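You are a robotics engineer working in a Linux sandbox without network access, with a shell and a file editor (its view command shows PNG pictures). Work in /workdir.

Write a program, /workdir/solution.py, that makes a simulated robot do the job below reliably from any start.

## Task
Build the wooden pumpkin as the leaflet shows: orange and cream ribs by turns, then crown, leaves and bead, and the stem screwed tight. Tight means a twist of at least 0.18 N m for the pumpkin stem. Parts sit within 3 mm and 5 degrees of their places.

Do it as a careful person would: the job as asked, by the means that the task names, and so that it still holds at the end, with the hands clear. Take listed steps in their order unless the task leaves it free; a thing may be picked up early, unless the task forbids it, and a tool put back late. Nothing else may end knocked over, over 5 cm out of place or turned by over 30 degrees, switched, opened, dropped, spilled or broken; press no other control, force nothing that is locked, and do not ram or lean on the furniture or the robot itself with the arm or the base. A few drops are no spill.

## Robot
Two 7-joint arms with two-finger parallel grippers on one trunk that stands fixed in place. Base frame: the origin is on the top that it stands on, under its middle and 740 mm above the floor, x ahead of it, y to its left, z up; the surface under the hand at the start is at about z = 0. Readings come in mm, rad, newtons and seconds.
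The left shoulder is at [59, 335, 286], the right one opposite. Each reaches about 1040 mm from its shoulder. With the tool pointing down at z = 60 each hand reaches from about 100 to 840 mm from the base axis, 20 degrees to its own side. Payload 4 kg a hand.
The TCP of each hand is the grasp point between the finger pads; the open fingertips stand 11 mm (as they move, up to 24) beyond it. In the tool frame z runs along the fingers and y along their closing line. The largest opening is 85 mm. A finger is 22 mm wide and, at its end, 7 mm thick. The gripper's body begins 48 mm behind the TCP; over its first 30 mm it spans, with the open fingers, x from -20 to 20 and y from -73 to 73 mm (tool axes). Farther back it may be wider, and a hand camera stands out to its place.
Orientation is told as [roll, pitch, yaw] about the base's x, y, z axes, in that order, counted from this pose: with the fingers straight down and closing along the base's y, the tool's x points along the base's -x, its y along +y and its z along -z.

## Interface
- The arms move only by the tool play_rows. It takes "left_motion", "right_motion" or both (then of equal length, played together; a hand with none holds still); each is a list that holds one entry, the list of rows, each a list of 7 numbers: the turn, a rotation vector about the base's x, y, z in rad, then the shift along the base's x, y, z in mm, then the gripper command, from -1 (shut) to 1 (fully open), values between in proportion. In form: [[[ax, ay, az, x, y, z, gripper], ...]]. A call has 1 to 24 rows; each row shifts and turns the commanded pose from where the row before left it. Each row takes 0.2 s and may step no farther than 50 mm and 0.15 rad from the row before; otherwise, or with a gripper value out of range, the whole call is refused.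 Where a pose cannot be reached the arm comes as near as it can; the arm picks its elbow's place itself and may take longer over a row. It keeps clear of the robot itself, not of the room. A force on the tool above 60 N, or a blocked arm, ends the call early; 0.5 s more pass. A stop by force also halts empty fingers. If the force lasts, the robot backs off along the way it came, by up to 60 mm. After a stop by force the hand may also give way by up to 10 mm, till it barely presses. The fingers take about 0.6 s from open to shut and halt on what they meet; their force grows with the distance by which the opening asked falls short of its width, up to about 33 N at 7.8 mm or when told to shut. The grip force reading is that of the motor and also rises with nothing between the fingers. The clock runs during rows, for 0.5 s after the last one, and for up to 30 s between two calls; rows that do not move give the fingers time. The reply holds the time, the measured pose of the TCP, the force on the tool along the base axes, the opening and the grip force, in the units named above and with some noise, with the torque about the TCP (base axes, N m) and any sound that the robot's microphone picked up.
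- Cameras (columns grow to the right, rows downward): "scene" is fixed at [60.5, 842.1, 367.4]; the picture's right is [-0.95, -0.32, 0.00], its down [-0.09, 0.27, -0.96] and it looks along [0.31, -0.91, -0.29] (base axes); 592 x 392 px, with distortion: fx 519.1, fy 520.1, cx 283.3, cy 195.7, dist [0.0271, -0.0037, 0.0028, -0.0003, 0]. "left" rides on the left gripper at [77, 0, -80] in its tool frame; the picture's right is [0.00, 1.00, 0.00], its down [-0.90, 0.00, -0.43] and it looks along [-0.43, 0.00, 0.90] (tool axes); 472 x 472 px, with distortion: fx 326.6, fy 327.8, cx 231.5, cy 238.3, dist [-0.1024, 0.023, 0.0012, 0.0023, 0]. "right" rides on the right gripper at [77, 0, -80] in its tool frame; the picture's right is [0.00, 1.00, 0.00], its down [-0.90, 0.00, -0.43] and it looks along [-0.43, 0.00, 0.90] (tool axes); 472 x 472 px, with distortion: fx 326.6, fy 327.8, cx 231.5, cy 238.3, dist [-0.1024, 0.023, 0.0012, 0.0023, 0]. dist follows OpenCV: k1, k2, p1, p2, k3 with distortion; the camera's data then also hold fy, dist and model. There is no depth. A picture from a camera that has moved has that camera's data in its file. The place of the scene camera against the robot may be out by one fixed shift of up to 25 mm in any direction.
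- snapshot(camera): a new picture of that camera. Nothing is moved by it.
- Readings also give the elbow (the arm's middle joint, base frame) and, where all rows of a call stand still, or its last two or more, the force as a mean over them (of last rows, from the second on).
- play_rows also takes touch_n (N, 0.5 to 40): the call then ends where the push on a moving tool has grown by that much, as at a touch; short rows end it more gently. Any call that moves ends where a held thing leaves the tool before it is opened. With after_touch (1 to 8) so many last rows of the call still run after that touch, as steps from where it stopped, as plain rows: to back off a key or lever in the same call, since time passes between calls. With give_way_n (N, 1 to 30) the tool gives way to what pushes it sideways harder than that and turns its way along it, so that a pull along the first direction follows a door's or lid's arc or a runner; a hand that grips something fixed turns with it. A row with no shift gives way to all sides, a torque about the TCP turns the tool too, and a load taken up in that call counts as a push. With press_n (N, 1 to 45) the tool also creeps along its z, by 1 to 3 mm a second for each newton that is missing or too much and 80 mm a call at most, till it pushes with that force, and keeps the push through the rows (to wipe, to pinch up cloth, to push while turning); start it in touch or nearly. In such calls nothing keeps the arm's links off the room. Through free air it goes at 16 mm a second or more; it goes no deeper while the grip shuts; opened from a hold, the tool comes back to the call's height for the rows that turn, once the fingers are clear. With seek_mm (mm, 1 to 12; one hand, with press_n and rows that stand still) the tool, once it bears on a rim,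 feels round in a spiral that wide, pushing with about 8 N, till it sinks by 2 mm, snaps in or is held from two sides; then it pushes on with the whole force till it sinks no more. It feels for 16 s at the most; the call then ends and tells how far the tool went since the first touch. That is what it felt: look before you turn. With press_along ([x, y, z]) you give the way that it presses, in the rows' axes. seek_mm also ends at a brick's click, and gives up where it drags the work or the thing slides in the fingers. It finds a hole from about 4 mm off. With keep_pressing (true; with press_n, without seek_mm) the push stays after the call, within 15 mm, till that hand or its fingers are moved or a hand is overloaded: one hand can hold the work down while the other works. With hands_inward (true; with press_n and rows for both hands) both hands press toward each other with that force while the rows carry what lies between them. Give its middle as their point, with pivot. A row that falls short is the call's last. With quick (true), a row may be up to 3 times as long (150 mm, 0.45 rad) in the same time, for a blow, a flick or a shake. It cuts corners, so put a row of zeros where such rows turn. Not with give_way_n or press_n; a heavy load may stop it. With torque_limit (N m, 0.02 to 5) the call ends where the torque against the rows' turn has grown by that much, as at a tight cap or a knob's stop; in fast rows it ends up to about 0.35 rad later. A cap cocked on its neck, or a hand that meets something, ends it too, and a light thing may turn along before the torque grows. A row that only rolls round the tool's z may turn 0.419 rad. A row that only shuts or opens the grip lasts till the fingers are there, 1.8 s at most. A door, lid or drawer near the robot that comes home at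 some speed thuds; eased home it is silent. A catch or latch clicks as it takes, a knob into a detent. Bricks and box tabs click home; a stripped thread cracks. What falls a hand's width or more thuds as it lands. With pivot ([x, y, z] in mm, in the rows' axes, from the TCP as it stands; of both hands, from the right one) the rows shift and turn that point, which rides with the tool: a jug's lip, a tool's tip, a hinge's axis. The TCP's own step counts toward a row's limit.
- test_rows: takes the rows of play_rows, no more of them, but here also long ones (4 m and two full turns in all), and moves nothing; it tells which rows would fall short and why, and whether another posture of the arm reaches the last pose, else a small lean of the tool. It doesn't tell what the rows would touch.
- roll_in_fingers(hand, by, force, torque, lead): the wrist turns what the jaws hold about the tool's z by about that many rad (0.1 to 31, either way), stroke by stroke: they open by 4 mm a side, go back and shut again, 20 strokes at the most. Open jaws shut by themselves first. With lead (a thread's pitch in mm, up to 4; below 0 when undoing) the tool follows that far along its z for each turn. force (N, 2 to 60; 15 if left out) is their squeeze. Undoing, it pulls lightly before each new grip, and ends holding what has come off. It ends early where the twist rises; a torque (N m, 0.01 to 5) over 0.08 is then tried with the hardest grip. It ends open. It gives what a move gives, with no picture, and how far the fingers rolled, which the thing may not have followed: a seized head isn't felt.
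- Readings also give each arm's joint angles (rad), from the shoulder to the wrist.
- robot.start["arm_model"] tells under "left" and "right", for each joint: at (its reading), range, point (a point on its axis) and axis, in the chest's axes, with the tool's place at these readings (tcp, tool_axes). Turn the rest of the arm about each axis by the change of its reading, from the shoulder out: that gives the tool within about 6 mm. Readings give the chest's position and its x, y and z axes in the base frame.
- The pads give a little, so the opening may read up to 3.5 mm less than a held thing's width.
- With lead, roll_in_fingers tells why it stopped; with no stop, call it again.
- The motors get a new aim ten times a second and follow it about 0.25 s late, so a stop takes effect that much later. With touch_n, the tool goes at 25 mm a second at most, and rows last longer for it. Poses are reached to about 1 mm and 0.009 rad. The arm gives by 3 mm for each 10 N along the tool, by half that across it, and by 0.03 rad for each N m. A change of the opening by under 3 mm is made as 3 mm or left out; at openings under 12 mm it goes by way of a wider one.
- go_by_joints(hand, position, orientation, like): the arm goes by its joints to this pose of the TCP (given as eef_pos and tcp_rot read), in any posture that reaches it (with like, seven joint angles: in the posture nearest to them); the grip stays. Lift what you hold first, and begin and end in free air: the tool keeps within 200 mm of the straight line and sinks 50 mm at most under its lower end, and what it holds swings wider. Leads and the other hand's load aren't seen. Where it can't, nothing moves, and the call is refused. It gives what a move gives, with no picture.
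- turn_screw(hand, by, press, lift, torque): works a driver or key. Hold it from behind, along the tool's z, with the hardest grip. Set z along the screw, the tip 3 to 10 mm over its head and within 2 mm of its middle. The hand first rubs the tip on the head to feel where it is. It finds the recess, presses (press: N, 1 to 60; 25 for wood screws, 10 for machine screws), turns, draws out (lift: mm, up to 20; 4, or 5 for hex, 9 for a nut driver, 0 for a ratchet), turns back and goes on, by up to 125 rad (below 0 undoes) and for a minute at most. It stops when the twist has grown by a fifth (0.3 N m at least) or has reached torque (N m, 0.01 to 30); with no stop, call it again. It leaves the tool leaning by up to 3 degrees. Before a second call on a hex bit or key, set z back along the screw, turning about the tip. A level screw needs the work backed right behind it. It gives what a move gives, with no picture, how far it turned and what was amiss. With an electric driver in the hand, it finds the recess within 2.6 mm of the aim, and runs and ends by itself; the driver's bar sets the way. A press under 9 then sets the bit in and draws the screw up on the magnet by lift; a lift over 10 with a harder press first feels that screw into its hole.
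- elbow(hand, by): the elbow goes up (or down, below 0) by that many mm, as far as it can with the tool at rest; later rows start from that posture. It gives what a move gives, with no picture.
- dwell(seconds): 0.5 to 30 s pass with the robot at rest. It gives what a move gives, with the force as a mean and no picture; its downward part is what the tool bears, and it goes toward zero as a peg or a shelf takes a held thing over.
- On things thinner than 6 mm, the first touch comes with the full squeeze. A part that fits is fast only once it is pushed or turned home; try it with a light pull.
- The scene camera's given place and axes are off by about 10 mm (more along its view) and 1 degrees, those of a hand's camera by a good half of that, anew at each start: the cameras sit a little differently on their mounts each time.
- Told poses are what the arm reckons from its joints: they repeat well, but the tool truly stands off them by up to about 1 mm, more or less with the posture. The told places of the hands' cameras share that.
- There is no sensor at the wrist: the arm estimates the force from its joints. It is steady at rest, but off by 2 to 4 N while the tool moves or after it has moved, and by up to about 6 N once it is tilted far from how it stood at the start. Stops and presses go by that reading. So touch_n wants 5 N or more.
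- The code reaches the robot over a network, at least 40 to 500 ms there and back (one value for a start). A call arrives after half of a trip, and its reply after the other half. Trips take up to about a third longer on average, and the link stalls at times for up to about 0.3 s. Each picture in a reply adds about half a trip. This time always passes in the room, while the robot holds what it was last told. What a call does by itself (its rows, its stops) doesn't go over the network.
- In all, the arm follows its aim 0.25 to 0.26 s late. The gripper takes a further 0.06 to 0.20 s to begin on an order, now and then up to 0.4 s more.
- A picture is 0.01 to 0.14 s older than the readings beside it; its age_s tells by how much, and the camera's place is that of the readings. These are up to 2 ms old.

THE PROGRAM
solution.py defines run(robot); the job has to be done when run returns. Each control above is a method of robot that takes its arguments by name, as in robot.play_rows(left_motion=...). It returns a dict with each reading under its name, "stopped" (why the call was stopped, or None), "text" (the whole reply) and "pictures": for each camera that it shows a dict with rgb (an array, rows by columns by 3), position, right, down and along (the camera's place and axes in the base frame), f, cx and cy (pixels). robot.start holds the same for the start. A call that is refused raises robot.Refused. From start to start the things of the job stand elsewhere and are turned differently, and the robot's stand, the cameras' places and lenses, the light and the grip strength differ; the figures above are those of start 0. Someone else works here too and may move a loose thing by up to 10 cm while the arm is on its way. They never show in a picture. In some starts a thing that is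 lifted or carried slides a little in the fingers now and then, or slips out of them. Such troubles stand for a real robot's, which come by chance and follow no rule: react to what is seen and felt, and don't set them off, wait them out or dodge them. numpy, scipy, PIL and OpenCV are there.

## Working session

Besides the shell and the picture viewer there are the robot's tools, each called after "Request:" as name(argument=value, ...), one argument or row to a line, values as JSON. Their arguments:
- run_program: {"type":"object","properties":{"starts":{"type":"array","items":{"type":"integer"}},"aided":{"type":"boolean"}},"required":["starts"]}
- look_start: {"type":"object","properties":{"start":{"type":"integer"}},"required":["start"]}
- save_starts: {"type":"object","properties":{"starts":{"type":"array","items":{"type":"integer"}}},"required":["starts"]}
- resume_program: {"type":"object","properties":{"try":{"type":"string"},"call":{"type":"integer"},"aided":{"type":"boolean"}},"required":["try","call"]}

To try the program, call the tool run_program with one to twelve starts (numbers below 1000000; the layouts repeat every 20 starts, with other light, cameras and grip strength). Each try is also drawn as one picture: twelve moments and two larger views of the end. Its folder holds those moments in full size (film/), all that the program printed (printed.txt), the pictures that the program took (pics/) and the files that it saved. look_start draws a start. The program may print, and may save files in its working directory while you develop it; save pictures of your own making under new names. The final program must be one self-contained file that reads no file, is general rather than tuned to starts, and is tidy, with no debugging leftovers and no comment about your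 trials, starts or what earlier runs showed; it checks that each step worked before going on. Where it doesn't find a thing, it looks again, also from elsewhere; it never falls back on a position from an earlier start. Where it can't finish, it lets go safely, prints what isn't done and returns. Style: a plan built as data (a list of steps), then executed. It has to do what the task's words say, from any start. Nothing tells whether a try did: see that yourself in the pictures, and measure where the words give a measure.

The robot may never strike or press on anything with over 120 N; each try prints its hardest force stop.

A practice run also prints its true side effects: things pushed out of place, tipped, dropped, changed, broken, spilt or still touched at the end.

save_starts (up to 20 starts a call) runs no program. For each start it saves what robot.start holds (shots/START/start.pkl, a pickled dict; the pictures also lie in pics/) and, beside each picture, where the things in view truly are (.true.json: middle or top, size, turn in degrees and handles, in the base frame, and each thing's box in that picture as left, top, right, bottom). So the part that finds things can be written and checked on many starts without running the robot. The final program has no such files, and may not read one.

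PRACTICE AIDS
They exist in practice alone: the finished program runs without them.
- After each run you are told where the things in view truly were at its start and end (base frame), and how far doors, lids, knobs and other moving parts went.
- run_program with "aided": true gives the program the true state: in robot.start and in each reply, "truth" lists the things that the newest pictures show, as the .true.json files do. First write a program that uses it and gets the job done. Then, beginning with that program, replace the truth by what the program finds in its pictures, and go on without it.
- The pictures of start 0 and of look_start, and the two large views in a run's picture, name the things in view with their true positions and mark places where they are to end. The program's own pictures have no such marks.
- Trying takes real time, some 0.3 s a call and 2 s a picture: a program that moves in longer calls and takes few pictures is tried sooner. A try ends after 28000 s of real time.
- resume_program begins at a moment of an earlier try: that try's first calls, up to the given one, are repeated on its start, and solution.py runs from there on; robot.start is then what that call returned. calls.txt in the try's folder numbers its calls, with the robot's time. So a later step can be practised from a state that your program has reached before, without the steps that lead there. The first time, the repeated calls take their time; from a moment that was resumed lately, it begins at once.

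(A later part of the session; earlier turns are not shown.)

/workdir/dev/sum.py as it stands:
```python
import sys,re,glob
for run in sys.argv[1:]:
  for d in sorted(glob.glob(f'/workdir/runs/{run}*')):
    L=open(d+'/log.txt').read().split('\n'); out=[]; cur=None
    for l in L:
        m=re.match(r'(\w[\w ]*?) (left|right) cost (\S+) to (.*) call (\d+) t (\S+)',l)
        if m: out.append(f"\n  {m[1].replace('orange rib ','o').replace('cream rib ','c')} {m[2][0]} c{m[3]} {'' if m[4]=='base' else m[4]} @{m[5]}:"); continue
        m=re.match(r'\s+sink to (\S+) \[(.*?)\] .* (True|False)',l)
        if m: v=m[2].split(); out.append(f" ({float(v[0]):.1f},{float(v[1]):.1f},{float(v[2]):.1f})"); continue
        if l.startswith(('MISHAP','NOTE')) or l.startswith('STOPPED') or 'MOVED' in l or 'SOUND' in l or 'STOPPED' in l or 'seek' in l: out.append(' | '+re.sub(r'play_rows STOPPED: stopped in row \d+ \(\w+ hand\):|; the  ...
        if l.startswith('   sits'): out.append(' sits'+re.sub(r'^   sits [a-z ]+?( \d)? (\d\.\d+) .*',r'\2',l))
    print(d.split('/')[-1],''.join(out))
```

Request:
run_program(
  starts=[184,188,189,192,195,199],
  aided=true,
)

```text
start 184: the program ran to its end; ended at 2329 s after 1245 calls; force stops 0; side effects: none; picture: runs/025_start184/film.png
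truly, at the start (base frame, mm): pumpkin base middle [183.0, 16.0, 92.0], turned -127.0 degrees; orange rib middle [166.0, 233.0, 69.0], turned -90.0 degrees; orange rib middle [208.0, 233.0, 69.0], turned -90.0 degrees; orange rib middle [250.0, 233.0, 69.0], turned -90.0 degrees; orange rib middle [292.0, 233.0, 69.0], turned -90.0 degrees; orange rib middle [334.0, 233.0, 69.0], turned -90.0 degrees; cream rib middle [166.0, -233.0, 69.0], turned 90.0 degrees; cream rib middle [208.0, -233.0, 69.0], turned 90.0 degrees; cream rib middle [250.0, -233.0, 69.0], turned 90.0 degrees; cream rib middle [292.0, -233.0, 69.0], turned 90.0 degrees; cream rib middle [334.0, -233.0, 69.0], turned 90.0 degrees; crown disc middle [68.0, 477.0, 6.0], turned 143.0 degrees; large leaf middle [409.0, 397.0, 4.0], turned 100.0 degrees; small leaf middle [191.0, -358.0, 4.0], turned 79.0 degrees; wooden bead middle [247.0, -389.0, 7.0], turned -179.0 degrees; pumpkin stem middle [342.0, -374.0, 12.0], turned 14.0 degrees
truly, at the end (base frame, mm): pumpkin base middle [225.0, 16.0, 92.0], turned -138.0 degrees; orange rib middle [274.0, -12.0, 79.0], turned -30.0 degrees; orange rib middle [213.0, -40.0, 79.0], turned -102.0 degrees; orange rib middle [267.0, 54.0, 79.0], turned 43.0 degrees; orange rib middle [202.0, 68.0, 79.0], turned 114.0 degrees; orange rib middle [168.0, 10.0, 79.0], turned -174.0 degrees; cream rib middle [183.0, -23.0, 79.0], turned -138.0 degrees; cream rib middle [237.0, 72.0, 79.0], turned 77.0 degrees; cream rib middle [281.0, 22.0, 79.0], turned 6.0 degrees; cream rib middle [248.0, -36.0, 79.0], turned -65.0 degrees; cream rib middle [175.0, 44.0, 79.0], turned 150.0 degrees; crown disc middle [225.0, 15.0, 140.0], turned 64.0 degrees; large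 leaf middle [248.0, 29.0, 150.0], turned 31.0 degrees; small leaf middle [208.0, 22.0, 158.0], turned 162.0 degrees; wooden bead middle [224.0, 16.0, 169.0], turned 36.0 degrees; pumpkin stem middle [225.0, 16.0, 198.0], turned 111.0 degrees

start 188: the program ran to its end; ended at 2099 s after 1059 calls; force stops 0; side effects: pk leaf large is still touched; picture: runs/025_start188/film.png
truly, at the start (base frame, mm): pumpkin base middle [251.0, 271.0, 92.0], turned -45.0 degrees; orange rib middle [216.0, 532.0, 69.0], turned -90.0 degrees; orange rib middle [258.0, 532.0, 69.0], turned -90.0 degrees; orange rib middle [300.0, 532.0, 69.0], turned -90.0 degrees; orange rib middle [342.0, 532.0, 69.0], turned -90.0 degrees; orange rib middle [384.0, 532.0, 69.0], turned -90.0 degrees; cream rib middle [216.0, 67.0, 69.0], turned 90.0 degrees; cream rib middle [258.0, 67.0, 69.0], turned 90.0 degrees; cream rib middle [300.0, 67.0, 69.0], turned 90.0 degrees; cream rib middle [342.0, 67.0, 69.0], turned 90.0 degrees; cream rib middle [384.0, 67.0, 69.0], turned 90.0 degrees; crown disc middle [71.0, 555.0, 6.0], turned 81.0 degrees; large leaf middle [360.0, 689.0, 4.0], turned 160.0 degrees; small leaf middle [271.0, -147.0, 4.0], turned -136.0 degrees; wooden bead middle [309.0, -73.0, 7.0], turned 87.0 degrees; pumpkin stem middle [475.0, -162.0, 12.0], turned -108.0 degrees
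truly, at the end (base frame, mm): pumpkin base middle [251.0, 271.0, 92.0], turned -45.0 degrees; orange rib middle [307.0, 262.0, 79.0], turned -9.0 degrees; orange rib middle [260.0, 214.0, 79.0], turned -81.0 degrees; orange rib middle [277.0, 322.0, 79.0], turned 62.0 degrees; orange rib middle [200.0, 245.0, 79.0], turned -153.0 degrees; orange rib middle [210.0, 311.0, 79.0], turned 135.0 degrees; cream rib middle [194.0, 280.0, 79.0], turned 171.0 degrees; cream rib middle [242.0, 327.0, 79.0], turned 99.0 degrees; cream rib middle [225.0, 220.0, 79.0], turned -117.0 degrees; cream rib middle [302.0, 297.0, 79.0], turned 27.0 degrees; cream rib middle [291.0, 231.0, 79.0], turned -45.0 degrees; crown disc middle [251.0, 270.0, 140.0], turned -11.0 degrees; large leaf middle [219.0, 550.0, 411.0], turned -30.0 degrees; small leaf middle [271.0, -147.0, 4.0], turned -136.0 degrees; wooden bead middle [309.0, -73.0, 7.0], turned 87.0 degrees; pumpkin stem middle [475.0, -162.0, 12.0], turned -108.0 degrees
Stopped: the large leaf does not go in. Not done: bring large leaf, straighten large leaf, bring small leaf, straighten small leaf, bring bead, bring stem, tighten stem

start 189: the program ran to its end; ended at 2035 s after 789 calls; force stops 0; side effects: none; picture: runs/025_start189/film.png
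truly, at the start (base frame, mm): pumpkin base middle [217.0, 350.0, 92.0], turned -42.0 degrees; orange rib middle [216.0, 532.0, 69.0], turned -90.0 degrees; orange rib middle [258.0, 532.0, 69.0], turned -90.0 degrees; orange rib middle [300.0, 532.0, 69.0], turned -90.0 degrees; orange rib middle [342.0, 532.0, 69.0], turned -90.0 degrees; orange rib middle [384.0, 532.0, 69.0], turned -90.0 degrees; cream rib middle [216.0, 67.0, 69.0], turned 90.0 degrees; cream rib middle [258.0, 67.0, 69.0], turned 90.0 degrees; cream rib middle [300.0, 67.0, 69.0], turned 90.0 degrees; cream rib middle [342.0, 67.0, 69.0], turned 90.0 degrees; cream rib middle [384.0, 67.0, 69.0], turned 90.0 degrees; crown disc middle [90.0, 570.0, 6.0], turned 99.0 degrees; large leaf middle [228.0, 668.0, 4.0], turned 93.0 degrees; wooden bead middle [432.0, 115.0, 7.0], turned 33.0 degrees; pumpkin stem middle [191.0, -114.0, 12.0], turned -176.0 degrees; leaflet middle [577.0, 261.0, 133.0], turned -94.0 degrees
truly, at the end (base frame, mm): pumpkin base middle [271.0, 366.0, 92.0], turned -44.0 degrees; orange rib middle [321.0, 393.0, 79.0], turned 28.0 degrees; orange rib middle [312.0, 326.0, 79.0], turned -44.0 degrees; orange rib middle [193.0, 485.0, 12.0], turned -14.0 degrees; orange rib middle [345.0, 533.0, 69.0], turned -84.0 degrees; orange rib middle [384.0, 532.0, 69.0], turned -90.0 degrees; cream rib middle [216.0, 67.0, 69.0], turned 90.0 degrees; cream rib middle [258.0, 67.0, 69.0], turned 90.0 degrees; cream rib middle [300.0, 67.0, 69.0], turned 90.0 degrees; cream rib middle [342.0, 67.0, 69.0], turned 90.0 degrees; cream rib middle [384.0, 67.0, 69.0], turned 90.0 degrees; crown disc middle [90.0, 570.0, 6.0], turned 99.0 degrees; large leaf middle [228.0,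 668.0, 4.0], turned 93.0 degrees; pumpkin stem middle [191.0, -114.0, 12.0], turned -176.0 degrees
Stopped: the orange rib 3 gets no nearer to its place. Not done: bring orange rib 3, bring orange rib 4, bring orange rib 5, bring cream rib 1, bring cream rib 2, bring cream rib 3, bring cream rib 4, bring cream rib 5, bring crown, bring large leaf, straighten large leaf, bring small leaf, straighten small leaf, bring bead, bring stem, tighten stem

start 192: the program ran to its end; ended at 1244 s after 429 calls; force stops 0; side effects: none; picture: runs/025_start192/film.png
truly, at the start (base frame, mm): pumpkin base middle [315.0, -209.0, 92.0], turned -56.0 degrees; orange rib middle [216.0, 82.0, 69.0], turned -90.0 degrees; orange rib middle [258.0, 82.0, 69.0], turned -90.0 degrees; orange rib middle [300.0, 82.0, 69.0], turned -90.0 degrees; orange rib middle [342.0, 82.0, 69.0], turned -90.0 degrees; orange rib middle [384.0, 82.0, 69.0], turned -90.0 degrees; cream rib middle [216.0, -383.0, 69.0], turned 90.0 degrees; cream rib middle [258.0, -383.0, 69.0], turned 90.0 degrees; cream rib middle [300.0, -383.0, 69.0], turned 90.0 degrees; cream rib middle [342.0, -383.0, 69.0], turned 90.0 degrees; cream rib middle [384.0, -383.0, 69.0], turned 90.0 degrees; crown disc middle [410.0, 218.0, 6.0], turned 104.0 degrees; small leaf middle [231.0, -676.0, 4.0], turned -66.0 degrees; wooden bead middle [423.0, -464.0, 7.0], turned 127.0 degrees; pumpkin stem middle [397.0, -707.0, 12.0], turned -124.0 degrees; leaflet middle [564.0, -93.0, 133.0], turned -85.0 degrees
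truly, at the end (base frame, mm): pumpkin base middle [315.0, -209.0, 92.0], turned -56.0 degrees; orange rib middle [317.0, -152.0, 79.0], turned 86.0 degrees; orange rib middle [261.0, -189.0, 79.0], turned 160.0 degrees; orange rib middle [443.0, -29.0, 62.0], turned -163.0 degrees; orange rib middle [342.0, 82.0, 69.0], turned -90.0 degrees; orange rib middle [384.0, 82.0, 69.0], turned -90.0 degrees; cream rib middle [216.0, -383.0, 69.0], turned 90.0 degrees; cream rib middle [258.0, -383.0, 69.0], turned 90.0 degrees; cream rib middle [300.0, -383.0, 69.0], turned 90.0 degrees; cream rib middle [342.0, -383.0, 69.0], turned 90.0 degrees; cream rib middle [384.0, -383.0, 69.0], turned 90.0 degrees; crown disc middle [410.0, 218.0, 6.0], turned 104.0 degrees; large leaf middle [255.0, 385.0, 4.0], turned 122.0 degrees; small leaf middle [231.0, -676.0, 4.0], turned -66.0 degrees; pumpkin stem middle [397.0, -707.0, 12.0], turned -124.0 degrees
Stopped: the orange rib 3 is not to be found. Not done: bring orange rib 3, bring orange rib 4, bring orange rib 5, bring cream rib 1, bring cream rib 2, bring cream rib 3, bring cream rib 4, bring cream rib 5, bring crown, bring large leaf, straighten large leaf, bring small leaf, straighten small leaf, bring bead, bring stem, tighten stem

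start 195: the program ran to its end; ended at 881 s after 339 calls; force stops 0; side effects: pk orange0 on the floor; picture: runs/025_start195/film.png
truly, at the start (base frame, mm): pumpkin base middle [427.0, -320.0, 92.0], turned 30.0 degrees; orange rib middle [165.0, -142.0, 69.0], turned -45.0 degrees; orange rib middle [195.0, -113.0, 69.0], turned -45.0 degrees; orange rib middle [224.0, -83.0, 69.0], turned -45.0 degrees; orange rib middle [254.0, -53.0, 69.0], turned -45.0 degrees; orange rib middle [284.0, -24.0, 69.0], turned -45.0 degrees; cream rib middle [494.0, -471.0, 69.0], turned 135.0 degrees; cream rib middle [524.0, -442.0, 69.0], turned 135.0 degrees; cream rib middle [553.0, -412.0, 69.0], turned 135.0 degrees; cream rib middle [583.0, -382.0, 69.0], turned 135.0 degrees; cream rib middle [613.0, -352.0, 69.0], turned 135.0 degrees; crown disc middle [41.0, -110.0, 6.0], turned 63.0 degrees; small leaf middle [557.0, -623.0, 4.0], turned -121.0 degrees; wooden bead middle [612.0, -561.0, 7.0], turned 67.0 degrees; pumpkin stem middle [767.0, -584.0, 12.0], turned -118.0 degrees; leaflet middle [555.0, 49.0, 133.0], turned -35.0 degrees
truly, at the end (base frame, mm): pumpkin base middle [427.0, -320.0, 92.0], turned 30.0 degrees; orange rib middle [195.0, -113.0, 69.0], turned -45.0 degrees; orange rib middle [224.0, -83.0, 69.0], turned -45.0 degrees; orange rib middle [254.0, -53.0, 69.0], turned -45.0 degrees; orange rib middle [284.0, -24.0, 69.0], turned -45.0 degrees; cream rib middle [494.0, -471.0, 69.0], turned 135.0 degrees; cream rib middle [524.0, -442.0, 69.0], turned 135.0 degrees; cream rib middle [553.0, -412.0, 69.0], turned 135.0 degrees; cream rib middle [583.0, -382.0, 69.0], turned 135.0 degrees; cream rib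 middle [613.0, -352.0, 69.0], turned 135.0 degrees; crown disc middle [41.0, -110.0, 6.0], turned 63.0 degrees; small leaf middle [557.0, -623.0, 4.0], turned -121.0 degrees; wooden bead middle [612.0, -561.0, 7.0], turned 67.0 degrees; pumpkin stem middle [767.0, -584.0, 12.0], turned -118.0 degrees
Stopped: the orange rib 1 is not to be found. Not done: bring orange rib 1, bring orange rib 2, bring orange rib 3, bring orange rib 4, bring orange rib 5, bring cream rib 1, bring cream rib 2, bring cream rib 3, bring cream rib 4, bring cream rib 5, bring crown, bring large leaf, straighten large leaf, bring small leaf, straighten small leaf, bring bead, bring stem, tighten stem

start 199: the program ran to its end; ended at 2038 s after 1043 calls; force stops 0; side effects: none; picture: runs/025_start199/film.png
truly, at the start (base frame, mm): pumpkin base middle [473.0, -16.0, 92.0], turned 165.0 degrees; orange rib middle [167.0, -134.0, 69.0], turned 0.0 degrees; orange rib middle [167.0, -92.0, 69.0], turned 0.0 degrees; orange rib middle [167.0, -50.0, 69.0], turned 0.0 degrees; orange rib middle [167.0, -8.0, 69.0], turned 0.0 degrees; orange rib middle [167.0, 34.0, 69.0], turned 0.0 degrees; cream rib middle [633.0, -134.0, 69.0], turned 180.0 degrees; cream rib middle [633.0, -92.0, 69.0], turned 180.0 degrees; cream rib middle [633.0, -50.0, 69.0], turned 180.0 degrees; cream rib middle [633.0, -8.0, 69.0], turned 180.0 degrees; cream rib middle [633.0, 34.0, 69.0], turned 180.0 degrees; crown disc middle [-84.0, -207.0, 6.0], turned 64.0 degrees; small leaf middle [873.0, -139.0, 4.0], turned -162.0 degrees; wooden bead middle [789.0, -82.0, 7.0], turned 126.0 degrees; pumpkin stem middle [783.0, 41.0, 12.0], turned -65.0 degrees; leaflet middle [451.0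, 258.0, 133.0], turned -4.0 degrees
truly, at the end (base frame, mm): pumpkin base middle [474.0, -17.0, 92.0], turned 160.0 degrees; orange rib middle [439.0, -62.0, 79.0], turned -128.0 degrees; orange rib middle [420.0, 2.0, 79.0], turned 160.0 degrees; orange rib middle [476.0, 40.0, 79.0], turned 88.0 degrees; orange rib middle [529.0, -2.0, 79.0], turned 16.0 degrees; orange rib middle [506.0, -64.0, 79.0], turned -56.0 degrees; cream rib middle [509.0, 28.0, 79.0], turned 52.0 degrees; cream rib middle [527.0, -37.0, 79.0], turned -20.0 degrees; cream rib middle [419.0, -33.0, 79.0], turned -164.0 degrees; cream rib middle [472.0, -74.0, 79.0], turned -92.0 degrees; cream rib middle [442.0, 30.0, 79.0], turned 124.0 degrees; crown disc middle [475.0, -17.0, 140.0], turned 116.0 degrees; large leaf middle [455.0, -35.0, 150.0], turned -138.0 degrees; small leaf middle [493.0, -20.0, 158.0], turned -7.0 degrees; wooden bead middle [475.0, -18.0, 169.0], turned -68.0 degrees; pumpkin stem middle [474.0, -17.0, 198.0], turned -149.0 degrees
```

```bash
cd /workdir && python dev/sum.py 025 | cut -c1-900
```

```text
025_start184 
  o1 l c2.7  @103: | NOTE DROP orange rib 1 [223.81 72.12 217.6 ] call 114 | [115] SOUND ['heard: thud'] | MISHAP Lost('the orange rib 1 is not where it was') call 116
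  o1 l c1.54 hand @128:
  o1 r c1.12  @149: (0.2,0.6,10.9) (0.5,0.1,0.0) sits0.99
  o2 l c2.17  @181: | NOTE DROP orange rib 2 [110.2 90.02 221.58] call 192 | [193] SOUND ['heard: thud'] | MISHAP Lost('the orange rib 2 is not where it was') call 194
  o2 r c2.68 hand @208:
  o2 l c1.05  @230: (0.2,-0.9,13.3) (1.9,0.1,11.5) (0.2,0.8,11.0) (-0.3,-1.4,10.2) (-0.0,-0.2,4.2) (-0.2,-0.6,-0.3) sits1.0
  o3 l c1.12  @293: (-0.0,0.1,-0.3) sits0.99
  o4 l c1.63  @328: (0.7,0.0,5.1) (0.2,0.4,0.8) sits0.97 | NOTE shift base left [42. 0. 0.] call 353 | MOVED pumpkin base (358, ([ 183., 16., 92., -127.])) 366 [ 225. 16. 92. -128.]
  o5 l c0.35  @366: (0.4,-0.4,3.9) (-0.0,-0.2,-0.7) sits0.99
  c1 r c1.06  @394: | NOTE DROP cream rib 1 [343.62 -19.13 183.5 ] call 406 | [407] SOUND ['heard: thud'] | MISHAP Lost('the cream rib 1 is not where it was') call 408 | NOTE drag cream rib 1 right 2.27 [67.61 18.12 0. ] call 421 | NOTE drag cream rib 1 left 2.03 [ 90.93 -52.5 0. ] call 442 | NOTE drag cream rib 1 left 2.05 [60.62 35. 0. ] call 469 | NOTE drag cream rib 1 left 2.05 [60.62 35. 0. ] call 489 | NOTE drag cream rib 1 left 2.05 [49.5 49.5 0. ] call 510 | NOTE drag cream rib 1 left 2.03 [49.5 49.5 0. ] call 531
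  c1 l c10.56 hand @554:
  c1 r c0.95  @574: (-0.2,0.2,-0.3) sits0.99
  c2 r c0.7  @589: (-0.3,0.1,9.3) (0.2,0.2,-0.7) sits0.93
  c3 r c1.13  @630: | NOTE DROP cream rib 3 [ 272.62 -170.68 144.49] call 640 | MISHAP Lost('the cream rib 3 is not where it was') call 642
  c3 r c8.15 hand @655:
  c3 l c1.08  @674: (0.0,-0.6,6.0) (-0.1,-0.9,5.8) (-0.6,-0.3,-3.1) (-0.4,-0.0,-2.3) sits0.99
  c4 r c2.25  @709: (0.2,-0.3,0.8) sits0.95
  c5 l c3.48  @735: (0.0,0.3,0.2) sits1.0
  crown l c3.34  @762: | NOTE DROP crown [338.23 18.35 233.11] call 775 | [776] SOUND ['heard: thud'] | MISHAP Lost('the crown is not where it was') call 777 | MOVED crown disc (767, ([ 68., 477., 6., 143.])) 783 [345. 19. 6. 93.]
  crown l c5.7  @789: (0.1,-0.2,40.3) (-0.0,0.1,7.4) sits0.96
  large leaf l c1.02  @814: | [823]  the held thing left the tool | MISHAP Lost('the large leaf is not where it was') call 823
  large leaf l c1.02  @835: | [846]  the held thing left the tool | MISHAP Lost('the large leaf is not where it was') call 846 | MOVED large leaf (840, ([409., 397., 4., 100.])) 852 [414. 250. 4. 101.]
  large leaf l c0.62  @858: (0.0,0.1,28.3) (-0.3,-0.3,-0.1) sits1.0
  small leaf l c5.64  @886: | [896]  the held thing left the tool | MISHAP Lost('the small leaf is not where it was') call 896 | MOVED small leaf (890, ([ 191., -358., 4., 79.])) 904 [ 190. -371. 4. 102.]
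  small leaf r c7.17  @912: (0.1,-0.4,19.9) (0.4,-0.3,0.7) sits0.94
  bead r c2.21  @935: | NOTE DROP bead [ 453.72 -245.41 177.52] call 945 | [946] SOUND ['heard: thud'] | MISHAP Lost('the bead is not where it was') call 947 | MOVED wooden bead (939, ([ 247., -389., 7., -179.])) 953 [ 374. -357. 7. -34.]
  bead r c5.46  @959: (0.5,-0.4,21.5) | [979]  it sank and bears again, or is held from two sides | seek -0.34313901968627647 [-1.6 -1.3 -2.9] sits0.96
  stem r c5.34 [ 450. -500.    0.] @984: | NOTE DROP stem [ 449.68 -513.1 51.64] call 995 | MISHAP Lost('the stem is not where it was') call 997 | MOVED pumpkin stem (988, ([ 341., -374., 12., 17.])) 1003 [ 401. -546. 12. 126.]
  stem r c5.36 [ 450. -500.    0.] @1013:
  stem r c0.51  @1032: | [1044]  the held thing left the tool | MISHAP Lost('the stem is not where it was') call 1044 | MOVED pumpkin stem (1038, ([ 451., -499., 23., -1.])) 1050 [ 544. -353. 12. -72.] | NOTE drag stem right 1.0 [ -0. -105. 0.] call 1057 | MOVED pumpkin stem (1061, ([ 544., -353., 12., -72.])) 1073 [ 545. -367. 12. -77.] | NOTE drag stem right 1.0 [ -27.18 -101.42 0. ] call 1079 | MOVED pumpkin stem (1083, ([ 545., -367., 12., -77.])) 1095 [ 540. -407. 12. 90.]
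  stem r c2.95 [ 430.56 -488.78   14.57] @1102:
  stem r c5.29 [ 450. -500.    0.] @1120:
  stem r c0.51  @1138: (-0.3,-0.3,0.8) sits0.89 | MOVED pumpkin base (1238, ([ 225., 16., 92., -128.])) 1241 [ 225. 16. 92. -138.]
025_start188 
  o1 l c1.32  @111: (0.1,-0.4,0.0) sits0.9
  o2 l c1.35  @137: (-0.1,0.7,0.0) sits1.0
  o3 l c1.14  @163: | NOTE DROP orange rib 3 [299.51 382.94 228.41] call 175 | [176] SOUND ['heard: thud'] | MISHAP Lost('the orange rib 3 is not where it was') call 177
  o3 r c6.42 hand @191:
  o3 l c2.12  @213: (0.6,-0.4,11.7) (-0.8,-0.1,7.9) (-0.1,1.4,7.9) (0.2,-0.4,3.2) (0.1,-0.4,-0.9) sits0.88
  o4 l c2.61  @264: (0.4,0.5,-1.6) sits0.95
  o5 l c2.66  @287: | NOTE DROP orange rib 5 [337.17 417.63 188.04] call 297 | [298] SOUND ['heard: thud'] | MISHAP Lost('the orange rib 5 is not where it was') call 299
  o5 l c1.31 hand @312:
  o5 r c3.92  @338: (1.1,-0.1,-3.2) (0.2,-0.6,-1.6) sits0.99
  c1 l c1.15  @371: (-0.7,0.6,5.7) (-0.7,0.2,0.7) sits0.98
  c2 l c0.48  @400: (0.1,-0.1,0.1) sits1.0
  c3 l c1.35  @425: (-0.4,-0.2,-0.6) sits0.99
  c4 l c1.89  @451: (-0.1,-0.2,-1.2) sits0.95
  c5 r c4.2  @477: | NOTE DROP cream rib 5 [144.13 217.41 229.25] call 489 | [490] SOUND ['heard: thud'] | MISHAP Lost('the cream rib 5 is not where it was') call 491 | NOTE drag cream rib 5 right 2.71 [ -27.18 -101.42 0. ] call 506
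  c5 l c3.3 hand @539:
  c5 r c4.27  @567: (0.0,-0.3,-1.1) sits1.0
  crown l c2.71  @582: | NOTE DROP crown [184.78 627.56 189.33] call 594 | [595] SOUND ['heard: thud'] | MISHAP Lost('the crown is not where it was') call 596 | MOVED crown disc (588, ([ 71., 555., 6., 81.])) 602 [187. 637. 6. 61.]
  crown l c1.8  @609: (-0.2,-0.7,40.2) (0.1,-0.5,7.8) sits0.98
  large leaf l c1.32  @634: | NOTE DROP large leaf [434.45 628.25 166.22] call 645 | [646] SOUND ['heard: thud'] | MISHAP Lost('the large leaf is not where it was') call 647 | MOVED large leaf (639, ([360., 689., 4., 160.])) 653 [ 449. 580. 6. -163.]
  large leaf l c2.12  @659: | MISHAP Lost('the large leaf is not where it was') call 669 | MOVED large leaf (664, ([ 449., 580., 6., -163.])) 674 [ 451. 571. 6. -161.]
  large leaf l c4.06  @680: | MISHAP Failed('the large leaf does not go in') call 753
  large leaf l c5.7  @753: | MISHAP Failed('the large leaf does not go in') call 814
  large leaf l c5.7  @814: | MISHAP Failed('the large leaf does not go in') call 875
  large leaf l c5.7  @875: | MISHAP Failed('the large leaf does not go in') call 936
  large leaf l c5.7  @936: | MISHAP Failed('the large leaf does not go in') call 997
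  large leaf l c5.7  @997: | MISHAP Failed('the large leaf does not go in') call 1058 | STOPPED the large leaf does not go in
025_start189  | MOVED pumpkin base (35, ([217., 350., 92., -42.])) 41 [271. 366. 92. -44.] | MISHAP Lost('the base is not where it was') call 41
  o1 l c1.07  @122: (0.4,0.3,0.5) sits0.99
  o2 l c0.98  @146: | NOTE DROP orange rib 2 [254.96 468.82 198.39] call 156 | [157] SOUND ['heard: thud'] | MISHAP Lost('the orange rib 2 is not where it was') call 158
  o2 r c15.07 [ 485.28 -101.11    3.  ] @171:
  o2 r c1.33 hand @192:
  o2 l c1.47  @211: (-0.0,-0.2,-0.0) sits0.97
  o3 l c1.08  @228: | NOTE DROP orange rib 3 [271.39 470.86 209.8 ] call 239 | [240] SOUND ['heard: thud'] | MISHAP Lost('the orange rib 3 is not where it was') call 241 | NOTE drag orange rib 3 left 3.13 [-101.42 -27.18 0. ] call 254 | NOTE drag orange rib 3 left 3.13 [-101.42 -27.18 0. ] call 278 | NOTE drag orange rib 3 left 3.13 [-101.42 -27.18 0. ] call 299 | NOTE drag orange rib 3 left 3.13 [-101.42 -27.18 0. ] call 320 | NOTE drag orange rib 3 left 3.13 [-101.42 -27.18 0. ] call 342 | NOTE drag orange rib 3 left 2.83 [-101.42 -27.18 0. ] call 365 | NOTE drag orange rib 3 left 2.83 [-101.42 -27.18 0. ] call 388 | NOTE drag orange rib 3 left 2.83 [-101.42 -27.18 0. ] call 409 | MISHAP NoWay('the orange rib 3 gets no nearer to its place') call 432 | NOTE drag orange rib 3 left 2.83 [-101.42 -27.18 0. ] call 432 | NOTE drag orange rib 3 left 2.83 [-101.42 -27.18 0. ] call 454 | NOTE d
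025_start192 
  o1 r c0.67  @109: (0.9,0.6,0.6) sits0.83
  o2 r c0.6  @136: | NOTE DROP orange rib 2 [ 356.86 -156.74 249.72] call 148 | MISHAP Lost('the orange rib 2 is not where it was') call 150
  o2 r c1.37 hand @163:
  o2 l c1.64  @184: (-0.8,0.0,4.3) (-0.9,-0.3,-0.6) sits0.99
  o3 r c1.16  @204: | NOTE DROP orange rib 3 [ 279.75 -111.99 213.4 ] call 216 | [217] SOUND ['heard: thud'] | MISHAP Lost('the orange rib 3 is not where it was') call 218 | MISHAP NoWay('the orange rib 3 is not to be found') call 288 | MISHAP NoWay('the orange rib 3 is not to be found') call 353 | MISHAP NoWay('the orange rib 3 is not to be found') call 427 | STOPPED the orange rib 3 is not to be found
025_start195 
  o1 r c1.38  @109: | NOTE DROP orange rib 1 [ 336.54 -295.52 210.25] call 120 | [121] SOUND ['heard: thud, thud'] | [122] SOUND ['heard: thud, thud, thud'] | MISHAP Lost('the orange rib 1 is not where it was') call 122 | MISHAP NoWay('the orange rib 1 is not to be found') call 191 | MISHAP NoWay('the orange rib 1 is not to be found') call 263 | MISHAP NoWay('the orange rib 1 is not to be found') call 338 | STOPPED the orange rib 1 is not to be found
025_start199 
  o1 r c1.0  @104: (0.9,-0.0,0.7) sits0.97
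  o2 r c0.77  @129: | NOTE DROP orange rib 2 [310.15 -68.52 159.55] call 139 | MISHAP Lost('the orange rib 2 is not where it was') call 141
  o2 r c2.05 hand @154:
  o2 l c1.37  @175: (0.7,-0.1,4.2) (0.5,0.4,4.0) (0.8,0.4,4.1) (-0.4,-0.1,-0.7) sits0.89
  o3 l c0.51  @206: (0.7,-0.2,-0.0) sits0.97
  o4 l c1.22  @232: | NOTE DROP orange rib 4 [374.7 -42.38 220.34] call 242 | [243] SOUND ['heard: thud'] | MISHAP Lost('the orange rib 4 is not where it was') call 244
  o4 r c3.34 hand @256:
  o4 l c1.88  @283: (0.8,-0.5,15.1) (0.0,-0.1,-0.5) sits1.0
  o5 r c1.36  @314: (0.3,-0.1,-0.1) sits0.99
  c1 r c3.04  @340: (-0.1,-0.2,-0.3) sits0.99
  c2 r c2.7  @365: | [375]  the held thing left the tool | [375] SOUND ['heard: thud'] | MISHAP Lost('the cream rib 2 is not where it was') call 375 | NOTE drag cream rib 2 right 1.05 [-24.75 24.75 0. ] call 389
  c2 l c5.49 hand @412:
  c2 r c1.29  @432: (-0.8,0.6,-1.4) sits0.99
  c3 r c2.5  @450: (0.3,-0.4,0.5) sits0.97
  c4 r c2.84  @474: (-1.1,0.2,4.9) (-1.2,0.1,0.2) sits0.98
  c5 r c3.21  @502: (-0.7,0.7,4.7) (-0.8,0.5,4.5) (-0.8,-0.1,-0.1) sits0.94
  crown l c2.64  @531: | MISHAP Lost('the crown is not where it was') call 541 | MOVED crown disc (536, ([ -84., -207., 6., 64.])) 547 [ -41. -176. 6. 55.]
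  crown l c3.06  @553: | NOTE DROP crown [ 12.72 -159.92 106.17] call 564 | [565] SOUND ['heard: thud'] | MISHAP Lost('the crown is not where it was') call 566 | MOVED crown disc (558, ([ -41., -176., 6., 55.])) 572 [ 9. -162. 11. 43.]
  crown l c1.29  @578: (0.7,0.2,40.4) (0.5,-0.1,7.8) sits0.85 | NOTE drag large leaf right 1.0 [-90.93 -52.5 0. ] call 603 | MOVED large leaf (610, ([ 38., -115., 4., 91.])) 623 [ -45. -164. 4. 91.]
  large leaf l c2.87  @630: | NOTE DROP large leaf [ 71.74 -57.52 216.76] call 641 | [642] SOUND ['heard: thud'] | MISHAP Lost('the large leaf is not where it was') call 643 | MOVED large leaf (635, ([ -45., -164., 4., 91.])) 649 [ 66. -59. 4. 152.] | NOTE drag large leaf left 1.41 [-17.5 -30.31 0. ] call 655 | MOVED large leaf (659, ([ 66., -59., 4., 152.])) 669 [ 50. -87. 4. 153.] | NOTE drag large leaf right 1.0 [-74.25 -74.25 0. ] call 675 | MOVED large leaf (681, ([ 50., -87., 4., 153.])) 694 [ 14. -124. 4. 153.]
  large leaf l c1.63  @701: (0.1,0.3,27.7) (0.2,0.9,0.3) sits0.95
  small leaf r c12.57  @725: | NOTE DROP small leaf [ 832.1 -140.88 121.13] call 737 | [738] SOUND ['heard: thud'] | MISHAP Lost('the small leaf is not where it was') call 739 | MOVED small leaf (731, ([ 873., -139., 4., -162.])) 745 [867. -96. 4. 91.]
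  small leaf r c12.75 [ 450. -250.    0.] @755:
  small leaf r c0.85  @773: (-0.2,-0.4,20.2) (0.6,0.4,0.2) sits0.95
  bead r c6.32  @795: | NOTE DROP bead [689.83 -3.46 195.23] call 805 | [806] SOUND ['heard: thud'] | MISHAP Lost('the bead is not where it was') call 807 | MOVED wooden bead (799, ([789., -82., 7., 126.])) 813 [922. -10. 7. 171.]
  bead r c14.93  @823: (-0.3,0.4,11.9) (-0.1,-0.0,1.4) sits0.92 | NOTE drag stem left 1.0 [60.62 35. 0. ] call 846 | MOVED pumpkin stem (852, ([783., 41., 12., -65.])) 862 [826. 62. 23. -61.] | NOTE drag stem left 1.41 [ 24.75 -24.75 0. ] call 873 | MOVED pumpkin stem (877, ([826., 62., 23., -61.])) 887 [ 851. 45. 12. -130.]
  stem l c10.73 [ 372.45 -200.     14.57] @894: | NOTE DROP stem [ 440.52 -260.05 122.95] call 905 | [906] SOUND ['heard: thud'] | MISHAP Lost('the stem is not where it was') call 907 | MOVED pumpkin stem (898, ([ 851., 45., 12., -130.])) 913 [ 392. -240. 12. -166.]
  stem r c4.16 [ 400. -250.    0.] @920:
  stem r c1.04  @939: (-0.2,0.9,0.6) sits0.96 | MOVED pumpkin base (1035, ([473., -16., 92., 164.])) 1038 [474. -17. 92. 161.]
```

```bash
cd /workdir; sed -n '/DROP large leaf/,/call 814/p' runs/025_start188/log.txt | cut -c1-230 | head -70
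```

```text
NOTE DROP large leaf [434.45 628.25 166.22] call 645
   [646] SOUND ['heard: thud']
MISHAP Lost('the large leaf is not where it was') call 647
checkpoint 647 mishap t 1356.4
   search part large leaf at [480.31 602.64   0.  ] False call 650
   MOVED large leaf (639, array([360., 689.,   4., 160.])) 653 [ 449.  580.    6. -163.]
      score 0.53 [430.96 583.92  37.  ] 0
   search part large leaf at [430.96 583.92  37.  ] True call 653
      score 0.73 [451.07 581.53   5.7 ] 1
   search part large leaf at [451.07 581.53   5.7 ] True call 656
      score 0.76 [450.84 580.92   5.49] 2
   guess large leaf 0.71 [449.04 580.02   4.  ] -162
   anyhow large leaf [(0.97, 189), (0.97, 188), (0.83, 149)] True TRUE [ 0.52 -0.25  0.33] tilt 5 (mine 4.9) yaw -163.0 (mine -162.4)
large leaf left cost 2.12 to base call 659 t 1381.0 cpu 136
   measure large leaf 0.99 86 [-0.02 -0.12  0.01] [ 0.   -0.    0.69]
   gripped True 0.0 26 [-0.7  2.4  9.1]
MISHAP Lost('the large leaf is not where it was') call 669
checkpoint 669 mishap t 1404.1
   search part large leaf at [475.27 580.36   0.  ] False call 671
   MOVED large leaf (664, array([ 449.,  580.,    6., -163.])) 674 [ 451.  571.    6. -161.]
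      score 0.53 [438.23 567.87  31.9 ] 0
   search part large leaf at [438.23 567.87  31.9 ] True call 674
      score 0.73 [453.02 571.55   5.05] 1
   search part large leaf at [453.02 571.55   5.05] True call 677
      score 0.77 [452.11 570.97   6.72] 2
   guess large leaf 0.72 [450.36 571.87   4.  ] -163
   anyhow large leaf [(0.97, 188), (0.97, 188), (0.97, 189), (0.45, 78), (0.82, 144)] True TRUE [ 0.76 -0.32  0.41] tilt 4 (mine 3.6) yaw -161.0 (mine -160.9)
large leaf left cost 4.06 to base call 680 t 1425.5 cpu 141
   measure large leaf 1.0 87 [-0.42  0.24  0.03] [ 0.  0. -1.]
   gripped True 25.6 26 [ 1.2  1.9 -1.3]
   measure base 0.8 521 [-0.77 -0.05  0.56] [-1.56  0.81 -1.68]
   hold large leaf 0.13 10 [ 0.04 -0.04  0.01] [-0.3  -3.44 10.08] width 25.6 TRUE [5.46 5.73 2.22] tilt 4 (mine 0.4) yaw 113.0 (mine 124.6)
   hold large leaf 0.36 35 [ 19.13  -0.05 -24.26] [  1.79  -5.38 -14.94] width 25.6 TRUE [-13.46   6.25  26.46] tilt 4 (mine 0.5) yaw 113.0 (mine 126.1)
   hold large leaf 0.57 40 [ 15.8  -15.27  -9.59] [ 0.   47.55 -0.  ] width 25.6 TRUE [-9.75 20.16 12.65] tilt 13 (mine 7.4) yaw -180.0 (mine -167.6)
   side pads 0.29 13 [  0.71 -15.27  -2.31]
   measure base 0.96 563 [ 0.04 -0.16 -0.33] [-0.45 -1.4   0.14]
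   hold large leaf 0.35 33 [ 0.21 -0.77 -1.65] [-7.74 17.92 32.46] width 25.6 TRUE [-10.56   5.51  14.23] tilt 6 (mine 0.8) yaw 113.0 (mine 123.1)
   hold large leaf 0.44 37 [  2.6   -0.62 -20.67] [   3.08 -317.48   27.07] width 25.6 TRUE [-11.35   5.57  21.33] tilt 6 (mine 18.4) yaw 113.0 (mine 124.2)
   measure base 0.97 571 [ 0.05  0.04 -0.05] [ 0.   -0.   -0.07]
   hold large leaf 0.33 31 [ 0.69 -0.59 -1.9 ] [-5.51 -3.74 32.24] width 25.6 TRUE [-11.38   5.17  13.37] tilt 4 (mine 0.5) yaw 113.0 (mine 123.2)
   hold large leaf 0.44 37 [  2.62  -0.5  -20.11] [   1.93 -294.27   30.09] width 25.6 TRUE [-11.95   5.18  21.23] tilt 4 (mine 17.1) yaw 113.0 (mine 124.0)
   measure base 0.96 563 [ 0.01 -0.   -0.03] [-0.16 -0.01 -0.06]
   hold large leaf 0.34 33 [ 1.46 -0.21 -2.97] [  0.98 -55.84  23.22] width 25.6 TRUE [-10.88   5.68  11.52] tilt 2 (mine 3.5) yaw 113.0 (mine 123.8)
   hold large leaf 0.47 47 [ 4.85 -0.01 -3.86] [  7.46 297.47  -5.31] width 25.6 TRUE [-12.34   6.46  25.02] tilt 2 (mine 16.8) yaw 113.0 (mine 125.8)
   measure base 0.96 567 [-0.09 -0.    0.08] [ 0.04  0.03 -0.18]
   hold large leaf 0.36 35 [ 2.01 -0.36 -3.11] [ -2.11 -55.6   17.58] width 25.6 TRUE [-11.1    5.26  10.99] tilt 1 (mine 3.4) yaw 113.0 (mine 124.1)
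   hold large leaf 0.5 50 [ 4.77 -0.24 -3.96] [  1.02 292.03   1.63] width 25.6 TRUE [-12.07   5.7   24.23] tilt 1 (mine 16.5) yaw 113.0 (mine 125.4)
   measure base 0.95 565 [0.   0.02 0.26] [ 0.3   0.21 -0.35]
   hold large leaf 0.36 35 [ 2.11 -0.25 -3.48] [ -2.49 -46.37  17.66] width 25.6 TRUE [-11.5    5.74  10.95] tilt 1 (mine 2.9) yaw 113.0 (mine 124.1)
   hold large leaf 0.49 49 [ 5.04 -0.11 -4.48] [ -0.21 302.26   1.18] width 25.6 TRUE [-12.5    6.2   24.35] tilt 1 (mine 17.1) yaw 113.0 (mine 125.4)
   measure base 0.96 567 [-0.02 -0.12 -0.25] [ 0.06 -0.74 -0.26]
   hold large leaf 0.34 33 [ 2.07 -0.53 -3.  ] [ -2.05 -48.49  17.34] width 25.6 TRUE [-11.56   6.09  10.18] tilt 1 (mine 3.0) yaw 113.0 (mine 124.1)
   hold large leaf 0.48 48 [ 5.1  -0.39 -4.02] [  2.3  306.97  -0.1 ] width 25.6 TRUE [-12.6    6.56  23.85] tilt 1 (mine 17.3) yaw 113.0 (mine 125.5)
   measure base 0.95 567 [-0.1   0.03 -0.07] [-0.49  0.46  0.15]
   hold large leaf 0.4 39 [ 2.23 -0.55 -2.89] [  0.28 -34.06  18.7 ] width 25.6 TRUE [-11.23   6.04   9.16] tilt 3 (mine 2.4) yaw 113.0 (mine 124.0)
   hold large leaf 0.47 47 [ 5.52 -0.39 -4.66] [ -0.55 292.85  -0.72] width 25.6 TRUE [-12.67   6.58  22.55] tilt 3 (mine 16.4) yaw 113.0 (mine 125.6)
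   measure base 0.95 563 [-0.16  0.24  0.15] [0.73 0.03 0.24]
   hold large leaf 0.4 39 [ 2.27 -0.39 -2.99] [ -0.36 -38.24  19.74] width 25.6 TRUE [-11.3    6.16   8.99] tilt 4 (mine 2.5) yaw 113.0 (mine 123.9)
   hold large leaf 0.48 49 [ 5.52 -0.26 -4.31] [  1.09 311.86   1.9 ] width 25.6 TRUE [-12.5    6.67  22.75] tilt 4 (mine 17.6) yaw 113.0 (mine 125.4)
   measure base 0.95 561 [ 0.24 -0.09  0.19] [-0.09 -0.31 -0.03]
   hold large leaf 0.4 38 [ 1.43 -0.46 -2.74] [  1.09 -61.79  36.33] width 25.6 TRUE [-10.75   4.58   8.17] tilt 4 (mine 3.8) yaw 113.0 (mine 123.0)
   hold large leaf 0.49 51 [ 5.37 -0.14 -4.49] [  2.2  320.43   3.02] width 25.6 TRUE [-12.49   5.45  23.51] tilt 4 (mine 18.1) yaw 113.0 (mine 125.3)
   measure base 0.95 560 [-0.14 -0.22 -0.29] [-0.41  0.43 -0.36]
   hold large leaf 0.38 37 [ 1.91 -0.45 -2.9 ] [  2.18 -30.43  21.33] width 25.6 TRUE [-10.97   6.16   9.4 ] tilt 4 (mine 2.1) yaw 113.0 (mine 123.8)
   hold large leaf 0.49 50 [ 5.15 -0.27 -4.42] [ -0.7  305.18   3.81] width 25.6 TRUE [-12.25   6.63  22.82] tilt 4 (mine 17.2) yaw 113.0 (mine 125.2)
MISHAP Failed('the large leaf does not go in') call 753
checkpoint 753 mishap t 1558.0
large leaf left cost 5.7 to base call 753 t 1558.0 cpu 148
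   measure base 0.93 506 [0.24 0.29 0.1 ] [ 0.77 -0.82  0.17]
   hold large leaf 0.35 34 [ 0.81 -0.88 -1.97] [ -2.2  -86.34  49.49] width 25.6 TRUE [-9.8   4.35  6.94] tilt 4 (mine 5.2) yaw 113.0 (mine 122.2)
```

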